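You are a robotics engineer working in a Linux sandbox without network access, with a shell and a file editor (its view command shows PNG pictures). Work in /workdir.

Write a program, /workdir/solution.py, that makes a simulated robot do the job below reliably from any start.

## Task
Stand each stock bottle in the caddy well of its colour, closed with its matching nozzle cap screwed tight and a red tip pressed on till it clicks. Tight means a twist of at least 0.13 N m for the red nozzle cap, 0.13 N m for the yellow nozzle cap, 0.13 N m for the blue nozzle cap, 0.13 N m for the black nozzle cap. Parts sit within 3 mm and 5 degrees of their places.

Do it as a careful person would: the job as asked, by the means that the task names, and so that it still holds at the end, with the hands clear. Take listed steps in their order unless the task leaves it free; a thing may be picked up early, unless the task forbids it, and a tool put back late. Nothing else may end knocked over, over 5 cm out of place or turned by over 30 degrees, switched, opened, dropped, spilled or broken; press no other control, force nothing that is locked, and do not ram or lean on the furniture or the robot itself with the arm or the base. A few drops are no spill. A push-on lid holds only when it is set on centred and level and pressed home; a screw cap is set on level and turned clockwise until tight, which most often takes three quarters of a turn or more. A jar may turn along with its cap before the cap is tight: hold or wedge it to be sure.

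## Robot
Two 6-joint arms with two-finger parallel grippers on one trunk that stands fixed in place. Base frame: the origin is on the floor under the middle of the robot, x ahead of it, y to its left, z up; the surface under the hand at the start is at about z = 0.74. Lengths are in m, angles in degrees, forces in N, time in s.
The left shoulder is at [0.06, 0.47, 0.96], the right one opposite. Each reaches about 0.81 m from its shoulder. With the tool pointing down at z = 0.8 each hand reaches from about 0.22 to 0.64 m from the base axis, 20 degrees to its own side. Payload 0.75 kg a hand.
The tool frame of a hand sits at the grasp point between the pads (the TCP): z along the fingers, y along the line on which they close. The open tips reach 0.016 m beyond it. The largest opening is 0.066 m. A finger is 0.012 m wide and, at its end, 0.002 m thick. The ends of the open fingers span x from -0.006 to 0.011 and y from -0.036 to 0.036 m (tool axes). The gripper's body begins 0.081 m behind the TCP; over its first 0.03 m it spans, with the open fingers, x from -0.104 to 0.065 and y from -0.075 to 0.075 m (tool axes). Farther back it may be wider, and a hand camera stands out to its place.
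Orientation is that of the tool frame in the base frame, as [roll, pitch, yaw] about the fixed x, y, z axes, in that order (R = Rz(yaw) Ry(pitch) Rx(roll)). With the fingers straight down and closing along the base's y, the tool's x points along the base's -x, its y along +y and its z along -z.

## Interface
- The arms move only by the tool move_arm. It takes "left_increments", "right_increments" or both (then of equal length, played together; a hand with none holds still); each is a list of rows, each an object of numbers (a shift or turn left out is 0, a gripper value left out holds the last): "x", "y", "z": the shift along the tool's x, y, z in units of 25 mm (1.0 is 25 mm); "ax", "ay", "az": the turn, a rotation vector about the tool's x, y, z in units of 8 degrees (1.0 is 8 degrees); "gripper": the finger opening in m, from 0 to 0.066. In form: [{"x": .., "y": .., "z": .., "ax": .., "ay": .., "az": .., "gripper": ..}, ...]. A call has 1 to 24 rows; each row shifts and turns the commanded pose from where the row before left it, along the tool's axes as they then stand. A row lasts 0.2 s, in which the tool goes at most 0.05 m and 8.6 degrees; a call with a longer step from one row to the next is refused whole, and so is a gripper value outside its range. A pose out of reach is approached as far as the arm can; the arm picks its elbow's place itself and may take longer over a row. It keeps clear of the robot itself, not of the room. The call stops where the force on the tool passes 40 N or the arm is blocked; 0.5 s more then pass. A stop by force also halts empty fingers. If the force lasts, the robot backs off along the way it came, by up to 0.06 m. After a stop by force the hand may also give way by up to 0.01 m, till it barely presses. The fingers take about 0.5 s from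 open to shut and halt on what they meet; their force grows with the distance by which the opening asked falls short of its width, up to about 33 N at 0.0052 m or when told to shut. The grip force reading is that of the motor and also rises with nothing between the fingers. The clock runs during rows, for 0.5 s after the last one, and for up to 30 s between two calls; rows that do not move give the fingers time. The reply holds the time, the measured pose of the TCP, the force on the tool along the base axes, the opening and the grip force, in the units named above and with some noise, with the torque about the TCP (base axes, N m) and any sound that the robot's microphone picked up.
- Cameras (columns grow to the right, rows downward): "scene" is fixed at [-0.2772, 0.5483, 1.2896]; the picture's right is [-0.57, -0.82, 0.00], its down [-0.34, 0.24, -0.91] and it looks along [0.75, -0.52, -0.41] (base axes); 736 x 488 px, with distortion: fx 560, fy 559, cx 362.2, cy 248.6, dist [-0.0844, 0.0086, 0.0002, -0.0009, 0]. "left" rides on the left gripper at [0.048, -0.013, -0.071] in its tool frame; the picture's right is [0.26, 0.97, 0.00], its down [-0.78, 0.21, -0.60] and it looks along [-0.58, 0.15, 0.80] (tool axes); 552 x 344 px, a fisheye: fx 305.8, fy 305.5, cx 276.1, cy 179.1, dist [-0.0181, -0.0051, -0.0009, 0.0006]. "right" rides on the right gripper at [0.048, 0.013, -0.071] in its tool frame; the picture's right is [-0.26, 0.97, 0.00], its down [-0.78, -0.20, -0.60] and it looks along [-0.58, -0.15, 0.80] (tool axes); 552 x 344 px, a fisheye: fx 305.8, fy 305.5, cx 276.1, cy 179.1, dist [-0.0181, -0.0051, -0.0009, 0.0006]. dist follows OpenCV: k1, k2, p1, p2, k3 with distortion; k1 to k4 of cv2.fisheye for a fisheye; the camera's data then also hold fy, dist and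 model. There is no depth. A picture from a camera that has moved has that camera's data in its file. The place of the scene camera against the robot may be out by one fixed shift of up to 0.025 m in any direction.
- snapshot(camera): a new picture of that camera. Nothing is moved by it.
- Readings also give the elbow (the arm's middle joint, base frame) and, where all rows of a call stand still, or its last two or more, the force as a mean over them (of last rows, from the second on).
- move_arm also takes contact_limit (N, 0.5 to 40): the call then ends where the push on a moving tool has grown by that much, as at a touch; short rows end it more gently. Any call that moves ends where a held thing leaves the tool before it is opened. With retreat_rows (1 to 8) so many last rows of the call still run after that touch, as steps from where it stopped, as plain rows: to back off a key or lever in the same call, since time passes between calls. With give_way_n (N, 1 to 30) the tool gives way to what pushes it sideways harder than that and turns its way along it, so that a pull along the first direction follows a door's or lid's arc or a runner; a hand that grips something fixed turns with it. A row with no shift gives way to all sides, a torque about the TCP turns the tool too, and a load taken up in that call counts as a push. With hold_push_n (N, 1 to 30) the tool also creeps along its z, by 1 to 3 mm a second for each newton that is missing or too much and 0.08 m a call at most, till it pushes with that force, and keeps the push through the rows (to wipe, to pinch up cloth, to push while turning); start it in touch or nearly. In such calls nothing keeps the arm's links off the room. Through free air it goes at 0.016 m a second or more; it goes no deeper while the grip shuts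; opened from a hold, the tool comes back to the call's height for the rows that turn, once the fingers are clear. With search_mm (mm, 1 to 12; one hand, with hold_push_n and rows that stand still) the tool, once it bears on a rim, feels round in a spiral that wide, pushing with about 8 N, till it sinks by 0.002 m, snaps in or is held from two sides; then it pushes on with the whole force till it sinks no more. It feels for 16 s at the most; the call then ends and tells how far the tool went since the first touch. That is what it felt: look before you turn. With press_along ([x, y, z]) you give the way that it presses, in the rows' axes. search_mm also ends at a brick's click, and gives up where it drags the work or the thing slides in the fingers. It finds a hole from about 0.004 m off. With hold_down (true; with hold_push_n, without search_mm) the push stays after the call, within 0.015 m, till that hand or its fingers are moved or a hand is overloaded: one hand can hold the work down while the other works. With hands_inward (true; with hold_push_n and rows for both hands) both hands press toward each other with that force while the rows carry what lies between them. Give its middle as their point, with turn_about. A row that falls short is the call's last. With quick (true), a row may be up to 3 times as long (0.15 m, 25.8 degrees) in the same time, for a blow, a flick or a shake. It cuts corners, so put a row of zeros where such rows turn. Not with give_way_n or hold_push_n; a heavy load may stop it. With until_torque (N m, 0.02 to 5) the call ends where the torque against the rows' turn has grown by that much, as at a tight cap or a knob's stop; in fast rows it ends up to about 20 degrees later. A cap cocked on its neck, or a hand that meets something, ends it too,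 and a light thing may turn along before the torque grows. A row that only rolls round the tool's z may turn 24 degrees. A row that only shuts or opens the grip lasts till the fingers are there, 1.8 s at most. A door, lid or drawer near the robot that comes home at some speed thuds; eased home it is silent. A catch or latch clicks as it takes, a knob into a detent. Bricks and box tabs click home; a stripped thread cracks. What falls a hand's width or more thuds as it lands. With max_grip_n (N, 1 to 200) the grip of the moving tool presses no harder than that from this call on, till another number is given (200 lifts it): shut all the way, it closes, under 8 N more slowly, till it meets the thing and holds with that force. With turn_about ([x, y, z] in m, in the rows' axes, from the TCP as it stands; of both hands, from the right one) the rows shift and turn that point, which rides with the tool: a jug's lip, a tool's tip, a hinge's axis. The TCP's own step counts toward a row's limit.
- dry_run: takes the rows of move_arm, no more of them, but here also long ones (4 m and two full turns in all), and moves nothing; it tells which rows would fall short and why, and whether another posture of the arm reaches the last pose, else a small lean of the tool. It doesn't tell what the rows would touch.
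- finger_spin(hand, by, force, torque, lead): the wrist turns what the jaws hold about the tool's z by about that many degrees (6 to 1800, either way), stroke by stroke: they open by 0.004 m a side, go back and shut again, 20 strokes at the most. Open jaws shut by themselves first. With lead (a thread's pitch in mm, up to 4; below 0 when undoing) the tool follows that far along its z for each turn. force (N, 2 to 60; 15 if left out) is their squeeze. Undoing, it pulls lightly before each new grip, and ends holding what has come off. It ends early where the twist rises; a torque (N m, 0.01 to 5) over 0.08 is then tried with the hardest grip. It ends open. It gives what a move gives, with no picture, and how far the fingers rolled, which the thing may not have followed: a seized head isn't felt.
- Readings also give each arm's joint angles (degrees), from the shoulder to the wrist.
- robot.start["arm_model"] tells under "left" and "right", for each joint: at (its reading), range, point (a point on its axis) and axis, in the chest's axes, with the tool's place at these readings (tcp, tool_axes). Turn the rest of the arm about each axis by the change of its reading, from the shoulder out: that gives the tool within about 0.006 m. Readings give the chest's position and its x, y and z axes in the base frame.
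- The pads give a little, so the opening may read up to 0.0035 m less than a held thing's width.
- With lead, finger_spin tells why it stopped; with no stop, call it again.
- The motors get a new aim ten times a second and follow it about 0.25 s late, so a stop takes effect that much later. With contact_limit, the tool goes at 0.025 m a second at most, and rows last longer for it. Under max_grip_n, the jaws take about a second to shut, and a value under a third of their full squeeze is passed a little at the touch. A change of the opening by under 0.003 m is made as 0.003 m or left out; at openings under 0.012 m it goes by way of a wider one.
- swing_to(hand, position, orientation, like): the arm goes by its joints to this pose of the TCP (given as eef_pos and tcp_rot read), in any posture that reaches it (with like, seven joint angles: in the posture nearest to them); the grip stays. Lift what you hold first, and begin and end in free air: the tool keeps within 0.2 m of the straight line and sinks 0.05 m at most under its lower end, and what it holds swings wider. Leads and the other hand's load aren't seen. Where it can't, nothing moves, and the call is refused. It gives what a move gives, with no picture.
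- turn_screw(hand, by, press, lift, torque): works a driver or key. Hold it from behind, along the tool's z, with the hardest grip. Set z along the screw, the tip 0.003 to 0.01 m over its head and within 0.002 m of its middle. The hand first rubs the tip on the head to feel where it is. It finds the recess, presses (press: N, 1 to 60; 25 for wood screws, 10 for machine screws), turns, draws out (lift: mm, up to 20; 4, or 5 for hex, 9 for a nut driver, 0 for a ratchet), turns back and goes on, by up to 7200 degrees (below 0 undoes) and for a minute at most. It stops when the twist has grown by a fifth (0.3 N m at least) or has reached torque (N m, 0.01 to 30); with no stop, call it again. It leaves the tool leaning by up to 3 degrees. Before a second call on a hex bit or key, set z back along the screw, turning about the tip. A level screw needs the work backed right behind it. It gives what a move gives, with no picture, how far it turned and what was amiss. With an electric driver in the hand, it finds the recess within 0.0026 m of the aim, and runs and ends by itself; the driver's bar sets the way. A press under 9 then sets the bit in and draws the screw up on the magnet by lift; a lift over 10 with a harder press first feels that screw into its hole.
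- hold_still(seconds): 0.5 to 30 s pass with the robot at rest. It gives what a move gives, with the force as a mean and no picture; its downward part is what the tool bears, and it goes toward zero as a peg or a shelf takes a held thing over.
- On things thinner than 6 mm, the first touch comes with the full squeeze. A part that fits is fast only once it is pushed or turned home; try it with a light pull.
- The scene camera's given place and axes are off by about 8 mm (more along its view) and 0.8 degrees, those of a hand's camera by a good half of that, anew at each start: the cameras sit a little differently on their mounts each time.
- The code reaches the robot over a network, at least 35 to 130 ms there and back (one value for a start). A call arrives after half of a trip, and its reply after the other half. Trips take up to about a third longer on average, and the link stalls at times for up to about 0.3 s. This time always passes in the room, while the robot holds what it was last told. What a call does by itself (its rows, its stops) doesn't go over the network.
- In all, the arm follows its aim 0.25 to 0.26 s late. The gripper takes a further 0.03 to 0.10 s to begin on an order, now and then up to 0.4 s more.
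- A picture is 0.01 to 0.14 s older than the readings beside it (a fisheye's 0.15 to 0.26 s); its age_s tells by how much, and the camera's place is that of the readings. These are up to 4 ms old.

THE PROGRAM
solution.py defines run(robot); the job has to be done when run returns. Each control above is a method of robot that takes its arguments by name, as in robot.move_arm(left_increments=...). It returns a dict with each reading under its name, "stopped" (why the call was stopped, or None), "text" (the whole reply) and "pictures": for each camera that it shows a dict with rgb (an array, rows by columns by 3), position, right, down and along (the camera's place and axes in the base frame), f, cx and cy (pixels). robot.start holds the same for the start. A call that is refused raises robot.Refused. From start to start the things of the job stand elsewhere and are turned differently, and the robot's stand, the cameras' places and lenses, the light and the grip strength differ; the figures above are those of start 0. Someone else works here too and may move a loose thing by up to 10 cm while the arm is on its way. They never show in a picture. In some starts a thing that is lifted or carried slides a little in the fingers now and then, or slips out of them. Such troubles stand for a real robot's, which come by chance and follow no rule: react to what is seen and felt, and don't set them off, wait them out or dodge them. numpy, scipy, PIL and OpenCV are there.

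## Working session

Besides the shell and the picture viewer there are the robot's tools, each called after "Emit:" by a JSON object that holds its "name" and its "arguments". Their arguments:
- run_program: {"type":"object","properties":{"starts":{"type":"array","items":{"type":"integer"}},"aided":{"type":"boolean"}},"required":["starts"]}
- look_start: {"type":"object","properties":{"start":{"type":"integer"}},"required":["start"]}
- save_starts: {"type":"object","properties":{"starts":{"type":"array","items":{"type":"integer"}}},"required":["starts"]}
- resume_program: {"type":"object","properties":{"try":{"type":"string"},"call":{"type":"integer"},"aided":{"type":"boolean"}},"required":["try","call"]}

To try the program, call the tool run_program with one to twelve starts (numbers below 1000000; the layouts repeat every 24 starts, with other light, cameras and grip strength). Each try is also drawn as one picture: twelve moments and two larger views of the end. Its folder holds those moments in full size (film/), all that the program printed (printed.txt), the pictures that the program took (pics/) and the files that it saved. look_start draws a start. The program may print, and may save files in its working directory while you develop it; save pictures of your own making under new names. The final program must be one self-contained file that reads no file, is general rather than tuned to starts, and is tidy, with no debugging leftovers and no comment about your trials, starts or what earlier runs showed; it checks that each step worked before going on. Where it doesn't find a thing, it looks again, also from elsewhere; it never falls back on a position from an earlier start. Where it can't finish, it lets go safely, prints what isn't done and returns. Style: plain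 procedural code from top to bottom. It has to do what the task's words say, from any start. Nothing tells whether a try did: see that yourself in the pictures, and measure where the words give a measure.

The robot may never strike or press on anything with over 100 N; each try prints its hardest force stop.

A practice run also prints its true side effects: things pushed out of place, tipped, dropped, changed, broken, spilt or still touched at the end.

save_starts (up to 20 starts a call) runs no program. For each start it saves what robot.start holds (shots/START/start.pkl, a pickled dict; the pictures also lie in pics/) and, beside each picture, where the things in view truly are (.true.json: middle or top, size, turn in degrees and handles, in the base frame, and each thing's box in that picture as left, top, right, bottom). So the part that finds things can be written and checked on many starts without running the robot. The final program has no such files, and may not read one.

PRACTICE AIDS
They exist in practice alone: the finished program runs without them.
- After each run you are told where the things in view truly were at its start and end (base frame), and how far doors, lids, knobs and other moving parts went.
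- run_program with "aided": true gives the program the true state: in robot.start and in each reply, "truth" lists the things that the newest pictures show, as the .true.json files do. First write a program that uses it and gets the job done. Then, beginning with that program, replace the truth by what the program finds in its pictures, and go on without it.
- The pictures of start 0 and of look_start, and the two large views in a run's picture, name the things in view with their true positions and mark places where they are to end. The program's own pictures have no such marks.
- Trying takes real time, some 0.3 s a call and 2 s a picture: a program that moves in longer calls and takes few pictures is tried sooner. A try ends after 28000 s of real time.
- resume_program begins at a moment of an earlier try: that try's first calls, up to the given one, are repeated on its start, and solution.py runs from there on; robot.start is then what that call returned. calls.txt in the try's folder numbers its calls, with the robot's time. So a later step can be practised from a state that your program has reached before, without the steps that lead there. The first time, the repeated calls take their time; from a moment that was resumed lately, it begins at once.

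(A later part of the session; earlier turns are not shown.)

Emit:
{"name": "run_program", "arguments": {"starts": [216,217,218,219,220,221,222,223,224,225,226,227]}}

```text
start 216: the program ran to its end; ended at 1686 s after 864 calls; force stops 0; side effects: none; picture: runs/025_start216/film.png
truly, at the start (base frame, m): bottle caddy middle [0.493, -0.015, 0.773], turned -90.0 degrees; red stock bottle middle [0.617, 0.413, 0.766], turned -27.0 degrees; yellow stock bottle middle [0.41, 0.289, 0.83], turned 9.0 degrees; blue stock bottle middle [0.48, 0.21, 0.83], turned 177.0 degrees; black stock bottle middle [0.359, 0.176, 0.83], turned 140.0 degrees; red nozzle cap middle [0.344, -0.271, 0.763], turned -27.0 degrees; red nozzle tip middle [0.356, 0.083, 0.755], turned -148.0 degrees; yellow nozzle cap middle [0.5, -0.295, 0.766], turned 90.0 degrees; red nozzle tip middle [0.383, 0.011, 0.755], turned 106.0 degrees; blue nozzle cap middle [0.423, -0.311, 0.766], turned -114.0 degrees; red nozzle tip middle [0.39, 0.117, 0.755], turned -36.0 degrees; black nozzle cap middle [0.543, -0.236, 0.766], turned -29.0 degrees; red nozzle tip middle [0.46, -0.202, 0.755], turned 52.0 degrees; grey work board middle [0.455, -0.015, 0.744], turned -90.0 degrees
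truly, at the end (base frame, m): bottle caddy middle [0.493, -0.015, 0.773], turned -90.0 degrees; red stock bottle middle [0.501, 0.099, 0.838], turned -147.0 degrees; yellow stock bottle middle [0.501, 0.023, 0.838], turned -11.0 degrees; blue stock bottle middle [0.5, -0.053, 0.838], turned -69.0 degrees; black stock bottle middle [0.502, -0.127, 0.838], turned 101.0 degrees; red nozzle cap middle [0.501, 0.099, 0.925], turned -45.0 degrees; red nozzle tip middle [0.501, 0.099, 0.938], turned 130.0 degrees; yellow nozzle cap middle [0.501, 0.023, 0.925], turned 42.0 degrees; red nozzle tip middle [0.5, -0.053, 0.938], turned -76.0 degrees; blue nozzle cap middle [0.5, -0.053, 0.925], turned -20.0 degrees; red nozzle tip middle [0.501, 0.023, 0.938], turned 145.0 degrees; black nozzle cap middle [0.502, -0.127, 0.925], turned 142.0 degrees; red nozzle tip middle [0.502, -0.127, 0.938], turned -160.0 degrees

start 217: the program ran to its end; ended at 1639 s after 823 calls; force stops 0; side effects: none; picture: runs/025_start217/film.png
truly, at the start (base frame, m): bottle caddy middle [0.413, -0.133, 0.773], turned 2.0 degrees; red stock bottle middle [0.449, -0.001, 0.83], turned 33.0 degrees; yellow stock bottle middle [0.334, 0.25, 0.83], turned 12.0 degrees; blue stock bottle middle [0.483, 0.144, 0.83], turned 7.0 degrees; black stock bottle middle [0.308, 0.162, 0.83], turned 91.0 degrees; red nozzle cap middle [0.521, -0.342, 0.762], turned -96.0 degrees; red nozzle tip middle [0.308, -0.031, 0.755], turned -77.0 degrees; yellow nozzle cap middle [0.422, -0.319, 0.766], turned 8.0 degrees; red nozzle tip middle [0.284, 0.104, 0.746], turned -158.0 degrees; blue nozzle cap middle [0.286, -0.296, 0.761], turned 97.0 degrees; red nozzle tip middle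 [0.337, 0.024, 0.755], turned -32.0 degrees; black nozzle cap middle [0.499, -0.277, 0.766], turned -74.0 degrees; red nozzle tip middle [0.328, -0.219, 0.755], turned 34.0 degrees; grey work board middle [0.405, -0.065, 0.744], turned -90.0 degrees; blue tie-dyed t-shirt middle [0.622, -0.554, 0.772], its own corners (two of the hem, then the upper outer ends) [[0.701, -0.549, 0.741], [0.629, -0.559, 0.741], [0.572, -0.456, 0.741], [0.677, -0.631, 0.741]], the middle of its top edge [0.538, -0.532, 0.745], 20% lying open
truly, at the end (base frame, m): bottle caddy middle [0.414, -0.133, 0.773], turned 2.0 degrees; red stock bottle middle [0.3, -0.129, 0.838], turned 25.0 degrees; yellow stock bottle middle [0.375, -0.126, 0.838], turned -31.0 degrees; blue stock bottle middle [0.45, -0.125, 0.838], turned -26.0 degrees; black stock bottle middle [0.526, -0.122, 0.838], turned 19.0 degrees; red nozzle cap middle [0.3, -0.129, 0.925], turned -120.0 degrees; red nozzle tip middle [0.45, -0.125, 0.938], turned 100.0 degrees; yellow nozzle cap middle [0.375, -0.126, 0.925], turned -65.0 degrees; red nozzle tip middle [0.3, -0.129, 0.938], turned -79.0 degrees; blue nozzle cap middle [0.45, -0.125, 0.925], turned 113.0 degrees; red nozzle tip middle [0.375, -0.126, 0.938], turned 43.0 degrees; black nozzle cap middle [0.526, -0.122, 0.925], turned 94.0 degrees; red nozzle tip middle [0.526, -0.122, 0.938], turned -164.0 degrees

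start 218: the program ran to its end; ended at 1784 s after 891 calls; force stops 0; side effects: none; picture: runs/025_start218/film.png
truly, at the start (base frame, m): bottle caddy middle [0.493, -0.015, 0.773], turned -90.0 degrees; red stock bottle middle [0.512, 0.295, 0.83], turned 15.0 degrees; yellow stock bottle middle [0.407, 0.408, 0.765], turned 2.0 degrees; blue stock bottle middle [0.505, 0.189, 0.83], turned -86.0 degrees; black stock bottle middle [0.361, 0.15, 0.83], turned -83.0 degrees; red nozzle cap middle [0.319, -0.314, 0.757], turned 78.0 degrees; red nozzle tip middle [0.415, 0.108, 0.755], turned -46.0 degrees; yellow nozzle cap middle [0.565, -0.266, 0.763], turned -26.0 degrees; red nozzle tip middle [0.422, 0.069, 0.755], turned 12.0 degrees; blue nozzle cap middle [0.378, -0.218, 0.766], turned 11.0 degrees; red nozzle tip middle [0.428, -0.022, 0.755], turned -36.0 degrees; black nozzle cap middle [0.443, -0.233, 0.766], turned -57.0 degrees; red nozzle tip middle [0.374, -0.149, 0.755], turned 1.0 degrees; grey work board middle [0.455, -0.015, 0.744], turned -90.0 degrees; stock leaflet middle [0.739, -0.023, 0.873], turned -93.0 degrees; blue tie-dyed t-shirt middle [0.672, -0.504, 0.772], its own corners (two of the hem, then the upper outer ends) [[0.751, -0.499, 0.741], [0.679, -0.509, 0.741], [0.622, -0.406, 0.741], [0.727, -0.581, 0.741]], the middle of its top edge [0.588, -0.482, 0.745], 20% lying open
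truly, at the end (base frame, m): bottle caddy middle [0.493, -0.015, 0.773], turned -90.0 degrees; red stock bottle middle [0.501, 0.098, 0.838], turned -37.0 degrees; yellow stock bottle middle [0.502, 0.024, 0.838], turned -59.0 degrees; blue stock bottle middle [0.503, -0.052, 0.838], turned -61.0 degrees; black stock bottle middle [0.501, -0.128, 0.838], turned -116.0 degrees; red nozzle cap middle [0.501, 0.098, 0.925], turned 38.0 degrees; red nozzle tip middle [0.501, 0.098, 0.938], turned 141.0 degrees; yellow nozzle cap middle [0.502, 0.024, 0.925], turned -135.0 degrees; red nozzle tip middle [0.501, -0.128, 0.938], turned 116.0 degrees; blue nozzle cap middle [0.503, -0.052, 0.925], turned -45.0 degrees; red nozzle tip middle [0.502, 0.024, 0.938], turned -104.0 degrees; black nozzle cap middle [0.501, -0.128, 0.925], turned -152.0 degrees; red nozzle tip middle [0.503, -0.052, 0.938], turned -116.0 degrees
Trouble: the red tip is not where it was.

start 219: the program ran to its end; ended at 1670 s after 880 calls; force stops 0; side effects: none; picture: runs/025_start219/film.png
truly, at the start (base frame, m): bottle caddy middle [0.493, -0.015, 0.773], turned -90.0 degrees; red stock bottle middle [0.535, 0.303, 0.83], turned 173.0 degrees; yellow stock bottle middle [0.455, 0.286, 0.83], turned 58.0 degrees; blue stock bottle middle [0.543, 0.214, 0.83], turned -51.0 degrees; black stock bottle middle [0.399, 0.168, 0.83], turned 106.0 degrees; red nozzle cap middle [0.402, -0.266, 0.766], turned -143.0 degrees; red nozzle tip middle [0.347, 0.002, 0.751], turned -178.0 degrees; yellow nozzle cap middle [0.317, -0.248, 0.757], turned 47.0 degrees; red nozzle tip middle [0.36, 0.048, 0.755], turned 101.0 degrees; blue nozzle cap middle [0.573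, -0.238, 0.762], turned 59.0 degrees; red nozzle tip middle [0.396, -0.016, 0.755], turned 70.0 degrees; black nozzle cap middle [0.483, -0.271, 0.766], turned 80.0 degrees; red nozzle tip middle [0.421, -0.155, 0.755], turned 47.0 degrees; grey work board middle [0.455, -0.015, 0.744], turned -90.0 degrees; stock leaflet middle [0.743, 0.084, 0.873], turned -97.0 degrees
truly, at the end (base frame, m): bottle caddy middle [0.494, -0.015, 0.773], turned -90.0 degrees; red stock bottle middle [0.501, 0.099, 0.838], turned 143.0 degrees; yellow stock bottle middle [0.503, 0.023, 0.838], turned 36.0 degrees; blue stock bottle middle [0.504, -0.052, 0.838], turned 112.0 degrees; black stock bottle middle [0.503, -0.129, 0.838], turned 59.0 degrees; red nozzle cap middle [0.501, 0.099, 0.925], turned -177.0 degrees; red nozzle tip middle [0.504, -0.052, 0.938], turned -90.0 degrees; yellow nozzle cap middle [0.503, 0.023, 0.925], turned 35.0 degrees; red nozzle tip middle [0.501, 0.099, 0.939], turned 153.0 degrees; blue nozzle cap middle [0.504, -0.052, 0.925], turned -13.0 degrees; red nozzle tip middle [0.503, 0.023, 0.938], turned -81.0 degrees; black nozzle cap middle [0.503, -0.129, 0.925], turned 26.0 degrees; red nozzle tip middle [0.503, -0.129, 0.939], turned -142.0 degrees

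start 220: the program ran to its end; ended at 1656 s after 839 calls; force stops 0; side effects: none; picture: runs/025_start220/film.png
truly, at the start (base frame, m): bottle caddy middle [0.493, -0.015, 0.773], turned -90.0 degrees; red stock bottle middle [0.665, 0.348, 0.766], turned -87.0 degrees; yellow stock bottle middle [0.418, 0.268, 0.83], turned -76.0 degrees; blue stock bottle middle [0.525, 0.186, 0.83], turned -32.0 degrees; black stock bottle middle [0.406, 0.169, 0.83], turned 92.0 degrees; red nozzle cap middle [0.451, -0.235, 0.766], turned 175.0 degrees; red nozzle tip middle [0.389, -0.014, 0.755], turned -13.0 degrees; yellow nozzle cap middle [0.509, -0.273, 0.766], turned -9.0 degrees; red nozzle tip middle [0.418, 0.017, 0.755], turned -53.0 degrees; blue nozzle cap middle [0.319, -0.263, 0.757], turned -74.0 degrees; red nozzle tip middle [0.384, 0.11, 0.755], turned 33.0 degrees; black nozzle cap middle [0.549, -0.218, 0.766], turned 84.0 degrees; red nozzle tip middle [0.382, -0.152, 0.755], turned -1.0 degrees; grey work board middle [0.455, -0.015, 0.744], turned -90.0 degrees; stock leaflet middle [0.712, -0.031, 0.873], turned -88.0 degrees
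truly, at the end (base frame, m): bottle caddy middle [0.493, -0.015, 0.773], turned -90.0 degrees; red stock bottle middle [0.5, 0.097, 0.838], turned -120.0 degrees; yellow stock bottle middle [0.502, 0.024, 0.838], turned -102.0 degrees; blue stock bottle middle [0.501, -0.053, 0.838], turned -87.0 degrees; black stock bottle middle [0.503, -0.127, 0.838], turned 55.0 degrees; red nozzle cap middle [0.5, 0.097, 0.925], turned -157.0 degrees; red nozzle tip middle [0.503, -0.127, 0.938], turned 151.0 degrees; yellow nozzle cap middle [0.502, 0.024, 0.925], turned -75.0 degrees; red nozzle tip middle [0.501, -0.053, 0.938], turned 119.0 degrees; blue nozzle cap middle [0.501, -0.053, 0.925], turned -142.0 degrees; red nozzle tip middle [0.502, 0.024, 0.938], turned 98.0 degrees; black nozzle cap middle [0.503, -0.127, 0.925], turned -92.0 degrees; red nozzle tip middle [0.5, 0.097, 0.938], turned -136.0 degrees

start 221: the program ran to its end; ended at 2027 s after 950 calls; force stops 0; side effects: none; picture: runs/025_start221/film.png
truly, at the start (base frame, m): bottle caddy middle [0.493, -0.015, 0.773], turned -90.0 degrees; red stock bottle middle [0.549, 0.265, 0.83], turned -10.0 degrees; yellow stock bottle middle [0.415, 0.301, 0.83], turned 61.0 degrees; blue stock bottle middle [0.505, 0.189, 0.83], turned -86.0 degrees; black stock bottle middle [0.371, 0.228, 0.83], turned 90.0 degrees; red nozzle cap middle [0.396, -0.303, 0.766], turned 18.0 degrees; red nozzle tip middle [0.416, 0.111, 0.755], turned 74.0 degrees; yellow nozzle cap middle [0.46, -0.303, 0.766], turned 119.0 degrees; red nozzle tip middle [0.369, 0.004, 0.755], turned -30.0 degrees; blue nozzle cap middle [0.314, -0.257, 0.757], turned 159.0 degrees; red nozzle tip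 middle [0.366, 0.101, 0.755], turned -65.0 degrees; black nozzle cap middle [0.541, -0.232, 0.766], turned -41.0 degrees; red nozzle tip middle [0.334, -0.12, 0.746], turned 175.0 degrees; grey work board middle [0.455, -0.015, 0.744], turned -90.0 degrees; stock leaflet middle [0.732, 0.041, 0.873], turned -84.0 degrees
truly, at the end (base frame, m): bottle caddy middle [0.494, -0.015, 0.773], turned -90.0 degrees; red stock bottle middle [0.502, 0.097, 0.838], turned -20.0 degrees; yellow stock bottle middle [0.501, 0.022, 0.838], turned 43.0 degrees; blue stock bottle middle [0.501, -0.051, 0.838], turned -70.0 degrees; black stock bottle middle [0.5, -0.128, 0.838], turned 22.0 degrees; red nozzle cap middle [0.502, 0.097, 0.925], turned -12.0 degrees; red nozzle tip middle [0.502, 0.097, 0.938], turned -14.0 degrees; yellow nozzle cap middle [0.501, 0.022, 0.925], turned 80.0 degrees; red nozzle tip middle [0.501, -0.051, 0.938], turned -71.0 degrees; blue nozzle cap middle [0.501, -0.051, 0.925], turned 177.0 degrees; red nozzle tip middle [0.5, -0.128, 0.938], turned 88.0 degrees; black nozzle cap middle [0.5, -0.128, 0.925], turned 144.0 degrees; red nozzle tip middle [0.501, 0.022, 0.938], turned 40.0 degrees
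Trouble: the red tip has slipped out of the fingers.
Trouble: there is no way to take the red tip.

start 222: the program ran to its end; ended at 1628 s after 842 calls; force stops 0; side effects: none; picture: runs/025_start222/film.png
truly, at the start (base frame, m): bottle caddy middle [0.512, -0.098, 0.772], turned 88.0 degrees; red stock bottle middle [0.454, 0.3, 0.83], turned -52.0 degrees; yellow stock bottle middle [0.365, 0.299, 0.83], turned 125.0 degrees; blue stock bottle middle [0.455, 0.189, 0.83], turned -86.0 degrees; black stock bottle middle [0.334, 0.206, 0.83], turned 88.0 degrees; red nozzle cap middle [0.31, -0.284, 0.766], turned 157.0 degrees; red nozzle tip middle [0.347, -0.011, 0.755], turned -17.0 degrees; yellow nozzle cap middle [0.45, -0.295, 0.766], turned 90.0 degrees; red nozzle tip middle [0.397, -0.012, 0.755], turned -77.0 degrees; blue nozzle cap middle [0.389, -0.225, 0.766], turned 128.0 degrees; red nozzle tip middle [0.387, 0.081, 0.755], turned 16.0 degrees; black nozzle cap middle [0.523, -0.294, 0.762], turned -155.0 degrees; red nozzle tip middle [0.339, -0.155, 0.755], turned 80.0 degrees; grey work board middle [0.405, -0.015, 0.744], turned -90.0 degrees; stock leaflet middle [0.697, -0.037, 0.873], turned -94.0 degrees
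truly, at the end (base frame, m): bottle caddy middle [0.518, -0.099, 0.771], turned 89.0 degrees; red stock bottle middle [0.521, -0.212, 0.836], turned -104.0 degrees; yellow stock bottle middle [0.52, -0.137, 0.836], turned 87.0 degrees; blue stock bottle middle [0.522, -0.061, 0.836], turned 138.0 degrees; black stock bottle middle [0.522, 0.015, 0.836], turned -162.0 degrees; red nozzle cap middle [0.535, -0.212, 0.923], turned 68.0 degrees; red nozzle tip middle [0.539, 0.015, 0.935], turned 159.0 degrees; yellow nozzle cap middle [0.535, -0.137, 0.923], turned -13.0 degrees; red nozzle tip middle [0.539, -0.061, 0.935], turned -33.0 degrees; blue nozzle cap middle [0.536, -0.061, 0.922], turned -57.0 degrees; red nozzle tip middle [0.537, -0.137, 0.936], turned 120.0 degrees; black nozzle cap middle [0.536, 0.015, 0.922], turned 58.0 degrees; red nozzle tip middle [0.537, -0.212, 0.936], turned 120.0 degrees

start 223: the program ran to its end; ended at 1895 s after 931 calls; force stops 0; side effects: none; picture: runs/025_start223/film.png
truly, at the start (base frame, m): bottle caddy middle [0.543, -0.015, 0.773], turned -90.0 degrees; red stock bottle middle [0.567, 0.299, 0.83], turned 120.0 degrees; yellow stock bottle middle [0.468, 0.424, 0.765], turned 2.0 degrees; blue stock bottle middle [0.555, 0.189, 0.83], turned -86.0 degrees; black stock bottle middle [0.406, 0.179, 0.83], turned -164.0 degrees; red nozzle cap middle [0.43, -0.287, 0.766], turned -136.0 degrees; red nozzle tip middle [0.463, 0.141, 0.755], turned 100.0 degrees; yellow nozzle cap middle [0.5, -0.294, 0.766], turned -127.0 degrees; red nozzle tip middle [0.412, 0.029, 0.755], turned 99.0 degrees; blue nozzle cap middle [0.356, -0.268, 0.757], turned -44.0 degrees; red nozzle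 tip middle [0.41, 0.128, 0.755], turned 84.0 degrees; black nozzle cap middle [0.55, -0.22, 0.766], turned 90.0 degrees; red nozzle tip middle [0.446, -0.074, 0.755], turned 54.0 degrees; grey work board middle [0.505, -0.015, 0.744], turned -90.0 degrees
truly, at the end (base frame, m): bottle caddy middle [0.543, -0.015, 0.773], turned -90.0 degrees; red stock bottle middle [0.549, 0.098, 0.838], turned 147.0 degrees; yellow stock bottle middle [0.552, 0.023, 0.838], turned -146.0 degrees; blue stock bottle middle [0.551, -0.052, 0.838], turned -80.0 degrees; black stock bottle middle [0.55, -0.127, 0.838], turned 159.0 degrees; red nozzle cap middle [0.549, 0.098, 0.925], turned -172.0 degrees; red nozzle tip middle [0.552, 0.023, 0.938], turned 24.0 degrees; yellow nozzle cap middle [0.552, 0.023, 0.925], turned -141.0 degrees; red nozzle tip middle [0.55, -0.127, 0.938], turned 127.0 degrees; blue nozzle cap middle [0.551, -0.052, 0.925], turned -89.0 degrees; red nozzle tip middle [0.551, -0.052, 0.938], turned 170.0 degrees; black nozzle cap middle [0.55, -0.127, 0.925], turned -57.0 degrees; red nozzle tip middle [0.549, 0.098, 0.938], turned -95.0 degrees
Trouble: the red cap is not where it was.

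start 224: the program ran to its end; ended at 1791 s after 911 calls; force stops 0; side effects: none; picture: runs/025_start224/film.png
truly, at the start (base frame, m): bottle caddy middle [0.484, -0.066, 0.773], turned 94.0 degrees; red stock bottle middle [0.455, 0.222, 0.83], turned -98.0 degrees; yellow stock bottle middle [0.41, 0.368, 0.766], turned -1.0 degrees; blue stock bottle middle [0.455, 0.139, 0.83], turned -86.0 degrees; black stock bottle middle [0.314, 0.154, 0.83], turned 104.0 degrees; red nozzle cap middle [0.41, -0.364, 0.766], turned -98.0 degrees; red nozzle tip middle [0.341, 0.065, 0.755], turned -29.0 degrees; yellow nozzle cap middle [0.331, -0.272, 0.766], turned -5.0 degrees; red nozzle tip middle [0.315, -0.014, 0.755], turned -33.0 degrees; blue nozzle cap middle [0.291, -0.331, 0.762], turned 113.0 degrees; red nozzle tip middle [0.368, -0.016, 0.755], turned 61.0 degrees; black nozzle cap middle [0.52, -0.312, 0.762], turned -68.0 degrees; red nozzle tip middle [0.381, 0.113, 0.755], turned -9.0 degrees; grey work board middle [0.405, -0.065, 0.744], turned -90.0 degrees; stock leaflet middle [0.677, -0.106, 0.873], turned -96.0 degrees
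truly, at the end (base frame, m): bottle caddy middle [0.484, -0.066, 0.773], turned 94.0 degrees; red stock bottle middle [0.484, -0.178, 0.838], turned -60.0 degrees; yellow stock bottle middle [0.48, -0.104, 0.838], turned 41.0 degrees; blue stock bottle middle [0.474, -0.03, 0.838], turned -40.0 degrees; black stock bottle middle [0.469, 0.046, 0.838], turned -154.0 degrees; red nozzle cap middle [0.484, -0.178, 0.925], turned 164.0 degrees; red nozzle tip middle [0.474, -0.03, 0.938], turned 141.0 degrees; yellow nozzle cap middle [0.48, -0.104, 0.925], turned 78.0 degrees; red nozzle tip middle [0.48, -0.104, 0.938], turned -42.0 degrees; blue nozzle cap middle [0.474, -0.03, 0.925], turned 74.0 degrees; red nozzle tip middle [0.469, 0.046, 0.938], turned -89.0 degrees; black nozzle cap middle [0.469, 0.046, 0.925], turned 20.0 degrees; red nozzle tip middle [0.484, -0.178, 0.938], turned 78.0 degrees
Trouble: the red bottle has slipped out of the fingers.

start 225: the program ran to its end; ended at 1770 s after 916 calls; force stops 0; side effects: none; picture: runs/025_start225/film.png
truly, at the start (base frame, m): bottle caddy middle [0.53, -0.03, 0.773], turned -107.0 degrees; red stock bottle middle [0.552, 0.292, 0.83], turned 46.0 degrees; yellow stock bottle middle [0.471, 0.28, 0.83], turned 171.0 degrees; blue stock bottle middle [0.438, 0.197, 0.83], turned -125.0 degrees; black stock bottle middle [0.365, 0.184, 0.83], turned -89.0 degrees; red nozzle cap middle [0.568, -0.261, 0.762], turned 150.0 degrees; red nozzle tip middle [0.373, 0.094, 0.755], turned -57.0 degrees; yellow nozzle cap middle [0.485, -0.247, 0.766], turned -85.0 degrees; red nozzle tip middle [0.403, -0.048, 0.755], turned 62.0 degrees; blue nozzle cap middle [0.345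, -0.303, 0.763], turned -36.0 degrees; red nozzle tip middle [0.406, 0.052, 0.755], turned -24.0 degrees; black nozzle cap middle [0.42, -0.235, 0.766], turned 73.0 degrees; red nozzle tip middle [0.586, 0.172, 0.746], turned 71.0 degrees; grey work board middle [0.455, -0.015, 0.744], turned -90.0 degrees
truly, at the end (base frame, m): bottle caddy middle [0.53, -0.03, 0.773], turned -107.0 degrees; red stock bottle middle [0.571, 0.076, 0.838], turned 48.0 degrees; yellow stock bottle middle [0.549, 0.002, 0.838], turned -170.0 degrees; blue stock bottle middle [0.527, -0.069, 0.838], turned 119.0 degrees; black stock bottle middle [0.504, -0.14, 0.838], turned -153.0 degrees; red nozzle cap middle [0.571, 0.076, 0.925], turned 54.0 degrees; red nozzle tip middle [0.527, -0.069, 0.938], turned 1.0 degrees; yellow nozzle cap middle [0.549, 0.002, 0.925], turned 4.0 degrees; red nozzle tip middle [0.549, 0.002, 0.938], turned -42.0 degrees; blue nozzle cap middle [0.527, -0.069, 0.925], turned -172.0 degrees; red nozzle tip middle [0.571, 0.076, 0.938], turned -175.0 degrees; black nozzle cap middle [0.504, -0.14, 0.925], turned -13.0 degrees; red nozzle tip middle [0.504, -0.14, 0.938], turned -136.0 degrees
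Trouble: the yellow bottle has slipped out of the fingers.

start 226: the program ran to its end; ended at 2983 s after 1382 calls; force stops 0; side effects: none; picture: runs/025_start226/film.png
truly, at the start (base frame, m): bottle caddy middle [0.543, -0.015, 0.773], turned -90.0 degrees; red stock bottle middle [0.58, 0.302, 0.83], turned 13.0 degrees; yellow stock bottle middle [0.412, 0.293, 0.83], turned -131.0 degrees; blue stock bottle middle [0.555, 0.189, 0.83], turned -86.0 degrees; black stock bottle middle [0.423, 0.169, 0.83], turned -131.0 degrees; red nozzle cap middle [0.368, -0.306, 0.757], turned 133.0 degrees; red nozzle tip middle [0.384, -0.024, 0.746], turned 134.0 degrees; yellow nozzle cap middle [0.353, -0.219, 0.757], turned -30.0 degrees; red nozzle tip middle [0.468, 0.003, 0.755], turned -70.0 degrees; blue nozzle cap middle [0.455, -0.289, 0.766], turned -102.0 degrees; red nozzle tip middle [0.415, 0.006, 0.755], turned 43.0 degrees; black nozzle cap middle [0.579, -0.249, 0.766], turned -49.0 degrees; red nozzle tip middle [0.622, 0.115, 0.746], turned 30.0 degrees; grey work board middle [0.505, -0.015, 0.744], turned -90.0 degrees; stock leaflet middle [0.797, -0.023, 0.873], turned -99.0 degrees
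truly, at the end (base frame, m): bottle caddy middle [0.542, -0.016, 0.773], turned -89.0 degrees; red stock bottle middle [0.361, -0.068, 0.821], turned -136.0 degrees; yellow stock bottle middle [0.55, 0.022, 0.838], turned -48.0 degrees; blue stock bottle middle [0.55, -0.053, 0.838], turned -147.0 degrees; black stock bottle middle [0.551, -0.128, 0.838], turned 100.0 degrees; red nozzle cap middle [0.361, -0.068, 0.908], turned 83.0 degrees; red nozzle tip middle [0.55, 0.022, 0.938], turned -54.0 degrees; yellow nozzle cap middle [0.55, 0.022, 0.925], turned -87.0 degrees; red nozzle tip middle [0.551, -0.128, 0.938], turned -172.0 degrees; blue nozzle cap middle [0.55, -0.053, 0.925], turned -160.0 degrees; red nozzle tip middle [0.55, -0.053, 0.938], turned -159.0 degrees; black nozzle cap middle [0.551, -0.128, 0.925], turned 114.0 degrees; red nozzle tip middle [0.613, 0.036, 0.746], turned 5.0 degrees
Trouble: the red bottle has slipped out of the fingers.
Trouble: the fingers have missed the red tip.
Trouble: there is no way to take the red tip.
Trouble: there is no way to take the red tip.
Trouble: there is no way to take the red tip.
Trouble: there is no way to take the red tip.
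Trouble: there is no way to take the red tip.
Trouble: there is no way to take the red tip.
Trouble: there is no way to take the red tip.
Trouble: there is no way to take the red tip.
Not done: the red bottle.

start 227: the program ran to its end; ended at 1873 s after 950 calls; force stops 0; side effects: none; picture: runs/025_start227/film.png
truly, at the start (base frame, m): bottle caddy middle [0.543, -0.015, 0.773], turned -90.0 degrees; red stock bottle middle [0.51, 0.301, 0.83], turned -112.0 degrees; yellow stock bottle middle [0.412, 0.262, 0.83], turned -3.0 degrees; blue stock bottle middle [0.57, 0.192, 0.83], turned 66.0 degrees; black stock bottle middle [0.455, 0.189, 0.83], turned -80.0 degrees; red nozzle cap middle [0.541, -0.3, 0.766], turned -57.0 degrees; red nozzle tip middle [0.45, 0.124, 0.755], turned 106.0 degrees; yellow nozzle cap middle [0.586, -0.234, 0.766], turned -115.0 degrees; red nozzle tip middle [0.476, 0.075, 0.755], turned 82.0 degrees; blue nozzle cap middle [0.462, -0.307, 0.766], turned -75.0 degrees; red nozzle tip middle [0.428, -0.037, 0.755], turned -33.0 degrees; black nozzle cap middle [0.392, -0.28, 0.762], turned -20.0 degrees; red nozzle tip middle [0.505, -0.19, 0.755], turned -6.0 degrees; grey work board middle [0.505, -0.015, 0.744], turned -90.0 degrees; stock leaflet middle [0.768, -0.04, 0.873], turned -86.0 degrees
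truly, at the end (base frame, m): bottle caddy middle [0.543, -0.015, 0.773], turned -90.0 degrees; red stock bottle middle [0.55, 0.097, 0.838], turned -138.0 degrees; yellow stock bottle middle [0.55, 0.022, 0.838], turned -19.0 degrees; blue stock bottle middle [0.552, -0.054, 0.838], turned -60.0 degrees; black stock bottle middle [0.551, -0.129, 0.838], turned -98.0 degrees; red nozzle cap middle [0.55, 0.097, 0.925], turned -102.0 degrees; red nozzle tip middle [0.55, 0.097, 0.938], turned 126.0 degrees; yellow nozzle cap middle [0.55, 0.022, 0.925], turned 78.0 degrees; red nozzle tip middle [0.55, 0.022, 0.938], turned 161.0 degrees; blue nozzle cap middle [0.552, -0.054, 0.925], turned 117.0 degrees; red nozzle tip middle [0.551, -0.129, 0.938], turned 95.0 degrees; black nozzle cap middle [0.551, -0.129, 0.925], turned -58.0 degrees; red nozzle tip middle [0.552, -0.054, 0.938], turned 111.0 degrees
Trouble: the blue cap is not where it was.
```

View /workdir/runs/025_start226/film.png

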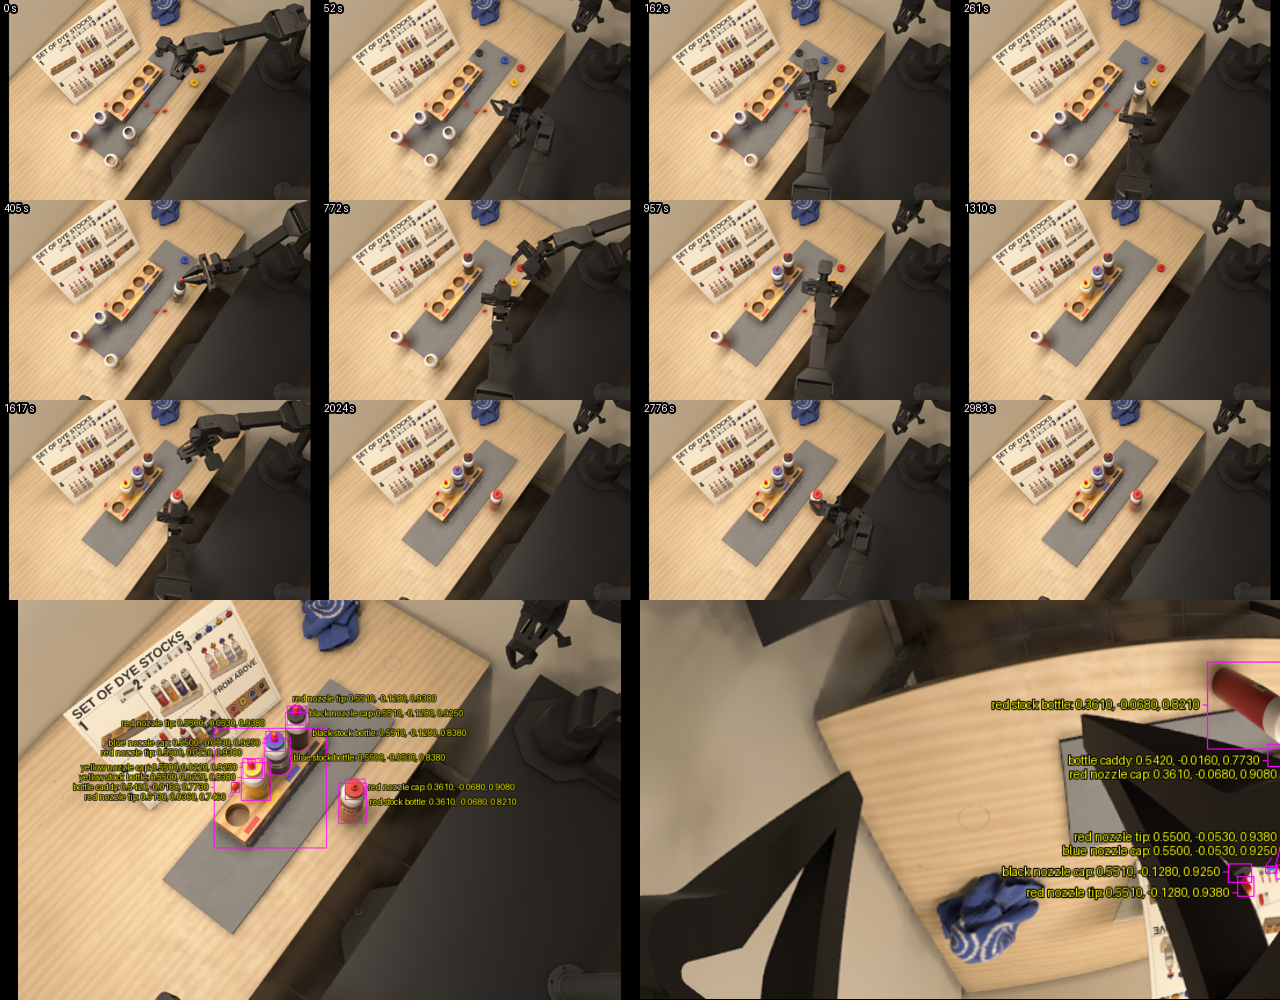

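```bash
cd /workdir && ls runs/025_start226 && ls runs/025_start226/pics | wc -l && cat runs/025_start226/printed.txt && head -5 runs/025_start226/calls.txt && cat src/f_plan.py
```

```text
calls.txt
film
film.png
pics
printed.txt
solution.py
492
Trouble: the red bottle has slipped out of the fingers.
Trouble: the fingers have missed the red tip.
Trouble: there is no way to take the red tip.
Trouble: there is no way to take the red tip.
Trouble: there is no way to take the red tip.
Trouble: there is no way to take the red tip.
Trouble: there is no way to take the red tip.
Trouble: there is no way to take the red tip.
Trouble: there is no way to take the red tip.
Trouble: there is no way to take the red tip.
Not done: the red bottle.
1 3.5 s move_arm
2 4.2 s move_arm
3 9.7 s move_arm
4 10.8 s hold_still
5 10.8 s snapshot


# ---------------------------------------------------------------- keeping clear

# The parts as cylinders: from, to, radius.
CYLINDERS = {"bottle": ((0, 0.143, 0.0254), (0.143, 0.162, 0.016)), "cap": ((0, 0.015, 0.019), (0.015, 0.034, 0.0038)), "tip": ((0, 0.02, 0.0065),)}
# Heights and radii of balls that cover a carried part.
LOAD_BALLS = {"bottle": [(z, 0.028) for z in (0.014, 0.04, 0.07, 0.1, 0.128)] + [(0.152, 0.019)], "cap": [(0.01, 0.021), (0.029, 0.006)], "tip": [(0.01, 0.012)]}
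OVER_BOTTLES = 0.95
BACK_OFF = 0.045
LIFT = 0.045
PARKING = {"left": (0.24, 0.42, 1.08), "right": (0.24, -0.42, 1.08)}


def stack_heights(thing, height=0.0):
    return [(thing["kind"], height)] + [entry for rider, rise in thing["riders"] for entry in stack_heights(rider, height + rise)]


def box_gap(centres, pose, low, high):
    local = (centres - pose[0]) @ pose[1]
    beyond = np.maximum(low - local, local - high)
    return norm(np.maximum(beyond, 0)) + np.minimum(beyond.max(-1), 0)


def part_gap(centres, kind, p, axis):
    height = np.einsum("...i,...i", centres - p, axis)
    off = np.sqrt(np.maximum(np.einsum("...i,...i", centres - p, centres - p) - height ** 2, 0))
    beyond = [(np.maximum(low - height, height - high), off - radius) for low, high, radius in CYLINDERS[kind]]
    return np.min([np.hypot(np.maximum(a, 0), np.maximum(b, 0)) + np.minimum(np.maximum(a, b), 0) for a, b in beyond], 0)


def gaps(centres, radii, left_out=(), arm=None, floor=True):
    """The room between sets of balls and each obstacle; the first is the zone where leaflet and cloth may be."""
    board = world.get("board", (np.array([0.4, 0, BOARD_Z]), np.eye(3)))
    easel = board[0] + [0.125, 0.025, -0.009], about(1, 20 * DEG)
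    leaflet = box_gap(centres, easel, [0, -0.29, -0.1], [0.2, 0.29, 0.29])
    cloth = box_gap(centres, (board[0], np.eye(3)), [0.13, -0.6, -0.1], [0.3, -0.4, 0.07])
    robot_plate = box_gap(centres, (np.zeros(3), np.eye(3)), [-1, -0.62, 0], [0.18, 0.62, 0.835])
    side_wall = centres[..., 1] - board[0][1] + 0.62
    found = [np.minimum(leaflet, cloth), robot_plate, side_wall]
    if floor:
        found.append(centres[..., 2] - TABLE_Z)
    if floor and "board" in world:
        found.append(box_gap(centres, board, [*-BOARD_HALF, -0.1], [*BOARD_HALF, 0.001]))
    if "board" in world:
        found.append(box_gap(centres, world["caddy"], [*-CADDY_HALF, -0.1], [*CADDY_HALF, 0]))
    if sum(thing["kind"] == "bottle" for thing in things) + len(job.get("gone", ())) < len(COLOURS):
        found.append(box_gap(centres, (np.zeros(3), np.eye(3)), [0.25, -1, 0], [1, 1, OVER_BOTTLES]))
    found += [part_gap(centres, thing["kind"], thing["p"], thing["axis"]) for thing in other_things(*left_out)]
    if arm:
        theirs, sizes = arm_balls(arm, joints(arm), arms[arm]["width"])
        squares = np.sum(centres ** 2, -1)[..., None] - 2 * centres @ theirs.T + np.sum(theirs ** 2, -1)
        found.append((np.sqrt(np.abs(squares)) - sizes).min(-1) - 0.004)
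    return np.stack([(gap - radii).min(-1) for gap in found], -1)


def arm_gaps(hand, q, width, left_out=(), both=True, loaded=False):
    centres, radii = arm_balls(hand, q, width)
    radii = 1.15 * radii + 0.001
    if loaded:
        p, R = forward(arms[hand]["base"], q)
        heights, sizes = np.array([(rise + z, size) for kind, rise in stack_heights(arms[hand]["held"]) for z, size in LOAD_BALLS[kind]]).T
        load = arms[hand]["grip"][0] + heights[:, None] * arms[hand]["grip"][1]
        centres, radii = np.concatenate([centres, p[..., None, :] + load @ np.swapaxes(R, -1, -2)], -2), np.r_[radii, sizes]
    return gaps(centres, radii, left_out, other_hand(hand) if both else None)


def posture_cost(q):
    """Grows near the ends of the joints' ranges and the stretched wrist; infinite beyond them."""
    spare = np.minimum(q - JOINT_LOW, JOINT_HIGH - q)
    cost = np.exp(-np.abs(spare) / (8 * DEG)).sum(-1) + 3 * np.exp(-np.abs(q[..., 4]) / (10 * DEG)) + 0.3 * q[..., 3] ** 2
    return np.where((spare > 0).all(-1) & (np.abs(q[..., 4]) > 6 * DEG), cost, np.inf)


def crowding_cost(room):
    """Grows as the room shrinks; a graze, which the balls' own margin mostly covers, is a last resort."""
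    least = room[..., 1:].min(-1)
    cost = np.exp(-np.maximum(room[..., 1:], 0) / 0.006).sum(-1) + np.maximum(0.02 - room[..., 0], 0) * 40
    return np.where(least > -0.003, cost + (least < 0) * (10 - 5000 * least), np.inf)


def raised(hand, q, height):
    """The joint path straight up by that height, or as far as the arm gets."""
    p, R = forward(arms[hand]["base"], q)
    path = straight_path(hand, q, p + height * EZ, R, int(height / 0.01) + 1)
    return np.vstack([q, path[np.cumprod(((path > JOINT_LOW) & (path < JOINT_HIGH)).all(1)) > 0]])


def keeps_clear(hand, way, marks, margin):
    """The way as a dense joint path if it keeps the margin, less near ends that have less room; else None."""
    arm = arms[hand]
    left_out = family(arm["held"]) if arm["held"] else ()
    for spacing in (0.12, 0.02):
        dense = np.linspace(0, marks[-1], int(marks[-1] / spacing) + 4)
        path = np.stack([np.interp(dense, marks, way[:, j]) for j in range(6)], 1)
        room = arm_gaps(hand, path, arm["width"], left_out, loaded=bool(left_out))
        ends = room[[0, -1]] - 0.2 * np.abs(room[[0, -1]]) - 0.001
        away = np.maximum(np.stack([dense, dense[::-1]]) - 0.05, 0)[..., None] * 0.1
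        if (room <= np.minimum(margin, (ends[:, None] + away).min(0))).any():
            return None
    return path


def find_way(hand, start, goal):
    """A joint path to goal that keeps clear of everything: direct, over raised ends or by way of chance postures."""
    chance, heights = np.random.default_rng(0), (0, 0.06, 0.12, 0.2)
    lifts = [(raised(hand, start, up), raised(hand, goal, down)[::-1]) for up in heights for down in heights]
    for margin, tries in ((0.02, 0), (0.02, 120), (0.008, 400)):
        ways = [np.vstack(pair) for pair in lifts]
        for out, back in (lifts[k] for k in chance.integers(len(lifts), size=tries)):
            via = (out[-1] + back[0]) / 2 + chance.normal([0, -0.2, 0, 0, 0, 0], [0.25, 0.25, 0.25, 0.3, 0.4, 0.6])
            ways.append(np.vstack([out, np.clip(via, JOINT_LOW, JOINT_HIGH), back]))
        marks = [np.r_[0, np.cumsum(np.abs(np.diff(way, axis=0)) @ [0.5, 0.5, 0.35, 0.15, 0.2, 0.06] + 1e-9)] for way in ways]
        for way, mark in sorted(zip(ways, marks), key=lambda entry: entry[1][-1]):
            path = keeps_clear(hand, way, mark, margin)
            if path is not None:
                return path
    return None


def parking(hand):
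    return inverse(arms[hand]["base"], np.array(PARKING[hand]), tool_axes(0, 0, 0))


def route(hand, goal):
    """A free joint path to goal, if need be by way of a place high up; else None."""
    path = find_way(hand, joints(hand), goal)
    for via in (inverse(arms[hand]["base"], np.array(PARKING[hand]) * [1.6, 0.5, 1], tool_axes(0, 0, 0)), parking(hand)):
        if path is None:
            legs = find_way(hand, joints(hand), via), find_way(hand, via, goal)
            path = None if any(leg is None for leg in legs) else np.vstack(legs)
    return path


def lift_clear(hand):
    """Lifts an empty hand straight up over the bottles, as far as that is free."""
    path = raised(hand, joints(hand), max(OVER_BOTTLES + 0.06 - tool_pose(hand)[0][2], 0))
    room = arm_gaps(hand, path, arms[hand]["width"])
    free = np.cumprod((room > np.minimum(room[0], 0.008) - 0.001).all(1)).sum()
    if free > 2:
        follow(hand, paced(hand, path[:free], 0.6))


def bend_wrist(hand, path):
    """Leaves a posture with the wrist stretched, where rows stall: by the joints, along the path or else with the wrist alone."""
    goals = [path[np.argmax(np.abs(path[:, 4]) > min(bend * DEG, 0.9 * abs(path[-1, 4])))] for bend in (12, 7)]
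    for side in np.sign(path[-1, 4]) * np.array([1, -1]):
        way = np.array([joints(hand), np.r_[joints(hand)[:4], side * 9 * DEG, joints(hand)[5]]])
        if keeps_clear(hand, way, [0, 0.1], 0.005) is not None:
            goals.append(way[1])
    for q in goals:
        try:
            return swing(hand, q)
        except job["robot"].Refused:
            continue
    return follow(hand, paced(hand, np.linspace(joints(hand), goals[-1], 10), 0.4))


def travel(hand, goal):
    """Moves to the joint angles goal along a free way."""
    for _ in range(6):
        path = route(hand, goal)
        if path is None and not arms[hand]["held"]:
            lift_clear(hand)
            path = route(hand, goal)
        require(path is not None, f"the {hand} arm finds no free way")
        if abs(joints(hand)[4]) < 4 * DEG:
            reply = bend_wrist(hand, path)
        else:
            reply = follow(hand, paced(hand, path, 0.7 if arms[hand]["held"] else 1.0))
        if reply["stopped"]:
            wait(1)
        require(not reply["stopped"], f"the {hand} arm was stopped: {reply['stopped']}")
        if norm(tool_pose(hand)[0] - forward(arms[hand]["base"], goal)[0]) < 0.015 and abs(joints(hand)[3] - goal[3]) < 30 * DEG:
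            return
    raise RuntimeError(f"the {hand} arm does not get where it is sent")


def park(hand):
    if not arms[hand]["held"] and np.abs(joints(hand) - parking(hand)).max() > 3 * DEG:
        travel(hand, parking(hand))


# ---------------------------------------------------------------- choosing grasps and views

def grasps(kind):
    """Rows of: height on the part, angle of its axis to the hand's, skew of the fingers, depth between them, opening, cost."""
    if kind == "bottle":
        return np.array([(height, angle, 0, depth, width, abs(abs(angle) - 40) / 100 + (width < 0.06) * 1.5)
                         for height in (0.07, 0.09, 0.11, 0.13) for depth, width in ((0.006, 0.065), (0.011, 0.057))
                         for angle in (0, 20, -20, 40, -40, 55, -55, 70, -70, 85, -85, 105, -105, 125, -125)])
    if kind == "cap":
        return np.array([(0.008, angle, 0, depth, width, abs(angle) / 15 + (width < 0.05) + 300 * (depth - 0.01))
                         for depth in (0.01, 0.0125) for width in (0.054, 0.045)
                         for angle in (0, 10, -10, 20, -20, 40, -40, 65, -65, 90, -90, 110, -110)])
    return np.array([(0.011 if -110 < angle < 90 else 0.014, angle, 0, depth, width,
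                      abs(abs(angle) - 62) / 25 + (angle > 0) * 0.7 + 2 * (abs(angle) > 90) + (width < 0.02) + 600 * (depth - 0.012))
                     for depth in (0.012, 0.013, 0.014, 0.015) for width in (0.022, 0.018)
                     for angle in (0, 25, -25, 50, -50, 58, -58, 66, -66, 75, -75, 85, -85, 100, -100, 115, -115, 130, -130)])


def tight_grasps():
    """Further grasps for a tip that is hemmed in: off its middle and askew."""
    return np.array([(height, side * angle, skew, depth, 0.019, 10 + abs(skew) / 6 + 600 * (depth - 0.012))
                     for height in (0.007, 0.011, 0.0155) for skew in (0, -12, 12) for depth in (0.013, 0.0145)
                     for side in (1, -1) for angle in range(42, 139, 6)])


def grip_of(rows):
    """A part's lower end and axis in the tool's frame, for rows of grasps."""
    axis = about(2, rows[:, 2] * DEG) @ about(1, -rows[:, 1] * DEG) @ -EZ
    return np.array([0.0034, 0.0003, 0]) + rows[:, 3:4] * EZ - rows[:, 0:1] * axis, axis


def poses_round(p, axis, grip, count):
    """The tool poses all round an axis that bring the grip's point and axis to p and axis."""
    frame = about(2, np.arctan2(axis[1], axis[0])) @ about(1, np.arccos(np.clip(axis[2], -1, 1)))
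    R = frame @ about(2, np.arange(count) * 2 * np.pi / count) @ (np.diag([1, -1, -1]) @ turn_onto(grip[1], -EZ))
    return p - R @ grip[0], R


def rate(hand, p, R, width, shut, left_out, rise):
    """The cost of tool poses at a part, with the fingers open and shut, on the way up by rise and on the way back along the fingers."""
    base, both = arms[hand]["base"], arms[other_hand(hand)]["held"] is not None
    q = inverse(base, p, R)
    up, back = inverse(base, p + rise, R, q), inverse(base, p - BACK_OFF * R[..., 2], R, q)
    cost = np.mean([posture_cost(stage) for stage in (q, up, back)], 0) + 0.1 * np.abs(np.nan_to_num(q[..., 5]))
    for stage, widths, share in ((q, width, 0.7), (q, shut, 0.4), (up, shut, 0.5), (back, width, 0.5)):
        for opening in np.unique(widths):
            left = np.isfinite(cost) & (widths == opening)
            if left.any():
                cost[left] += share * crowding_cost(arm_gaps(hand, stage[left], opening, left_out, both))
    return cost


def rate_grips(hand, thing, grips, widths, p, axis, rise, left_out, count=36):
    """For each grip the cost and the tool pose of the best way to have the part at p and axis."""
    at, R = map(np.array, zip(*[poses_round(p, axis, grip, count) for grip in grips]))
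    cost = rate(hand, at, R, np.reshape(widths, (-1, 1)), 2 * RADIUS[thing["kind"]], left_out, rise)
    cost += np.abs(R[..., 2, 1]) * (8 if thing["kind"] == "tip" else 1.5)
    best = np.arange(len(cost)), cost.argmin(1)
    return cost[best], at[best], R[best]


def rolling_aside(thing):
    """The lying bottles that lie so close to a lying bottle that a finger has to part them."""
    lying = [other for other in things if other["kind"] == thing["kind"] == "bottle" and max(other["axis"][2], thing["axis"][2]) < 0.2]
    return [other for other in lying if part_gap(middle(thing), "bottle", other["p"], other["axis"]) < RADIUS["bottle"] + 0.012]


def plan_grasp(thing, hands, goal=None, rows=None, count=36):
    """The cheapest hand and grasp to take a part and bring it to a goal (place, axis, way in); its cost is infinite if there is none."""
    rows = grasps(thing["kind"]) if rows is None else rows
    body, (p, axis) = hand_balls(OPEN)[:-2 * len(FINGER_BALLS)], grip_of(rows)
    room = np.min([part_gap(body[:, None, :3], kind, p + rise * axis, axis) - body[:, 3:] for kind, rise in stack_heights(thing)], (0, 1))
    rows = rows[room > 0.006]
    own_cost = rows[:, 5] + min(thing["troubles"], 3) * np.random.default_rng(thing["troubles"]).uniform(-0.5, 0.5, len(rows))
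    if thing["kind"] == "bottle":
        upright = thing["axis"][2] > 0.9 and (goal is None or goal[1][2] > 0.9)
        own_cost += 8 * (0.13 - rows[:, 0]) if upright else 40 * np.abs(rows[:, 0] - 0.075)
    plans, hemmed_in = [], True
    for hand in hands:
        cost, at, R = rate_grips(hand, thing, zip(*grip_of(rows)), rows[:, 4], thing["p"], thing["axis"], LIFT * EZ,
                                 family(thing) + rolling_aside(thing), count)
        cost, usable = cost + own_cost, np.isfinite(cost)
        hemmed_in &= not usable.any()
        if goal is not None and usable.any():
            cost[usable] += rate_grips(hand, thing, zip(*grip_of(rows[usable])), rows[usable, 4], *goal, family(thing))[0]
        best = cost.argmin()
        plans.append(dict(cost=cost[best], hand=hand, depth=rows[best, 3], opening=rows[best, 4], p=at[best], R=R[best]))
    if hemmed_in and thing["kind"] == "tip" and count == 36:
        return plan_grasp(thing, hands, goal, tight_grasps(), 108)
    return min(plans, key=lambda plan: plan["cost"])


def plan_view(hand, point, left_out, distances, wanted):
    """Joint angles from which the hand's camera has a free view of a point, from near one of the wanted directions."""
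    side = 1 if hand == "left" else -1
    grip = np.array([0.049, -0.013 * side, -0.071]), unit([0.39, -0.1 * side, -0.914])
    ways = np.vstack([np.cos(rise) * ring_directions(18) + np.sin(rise) * EZ for rise in np.array([20, 35, 50, 70]) * DEG])
    sight = gaps(point + ways[:, None] * np.linspace(0.05, max(distances), 12)[:, None], 0.008, left_out, other_hand(hand), False)[:, 1:]
    best, free = (np.inf, None), ways[sight.min(1) > 0]
    for rank, distance in enumerate(distances if len(free) else ()):
        q = inverse(arms[hand]["base"], *map(np.array, zip(*[poses_round(point + distance * way, way, grip, 12) for way in free])))
        cost = posture_cost(q) + 0.2 * np.abs(q - joints(hand)).sum(-1) + 0.5 * rank
        cost += 4 * norm(free[:, None] - unit(wanted)).min(1)[:, None]
        q, cost = q[np.isfinite(cost)], cost[np.isfinite(cost)]
        if len(q):
            cost += crowding_cost(arm_gaps(hand, q, OPEN) - 0.017)
            cost += 2 * (arm_gaps(hand, 0.85 * q + 0.15 * joints(hand), OPEN).min(-1) < 0.02)
            best = min(best, (cost.min(), q[cost.argmin()]), key=lambda entry: entry[0])
    return best[1]
```

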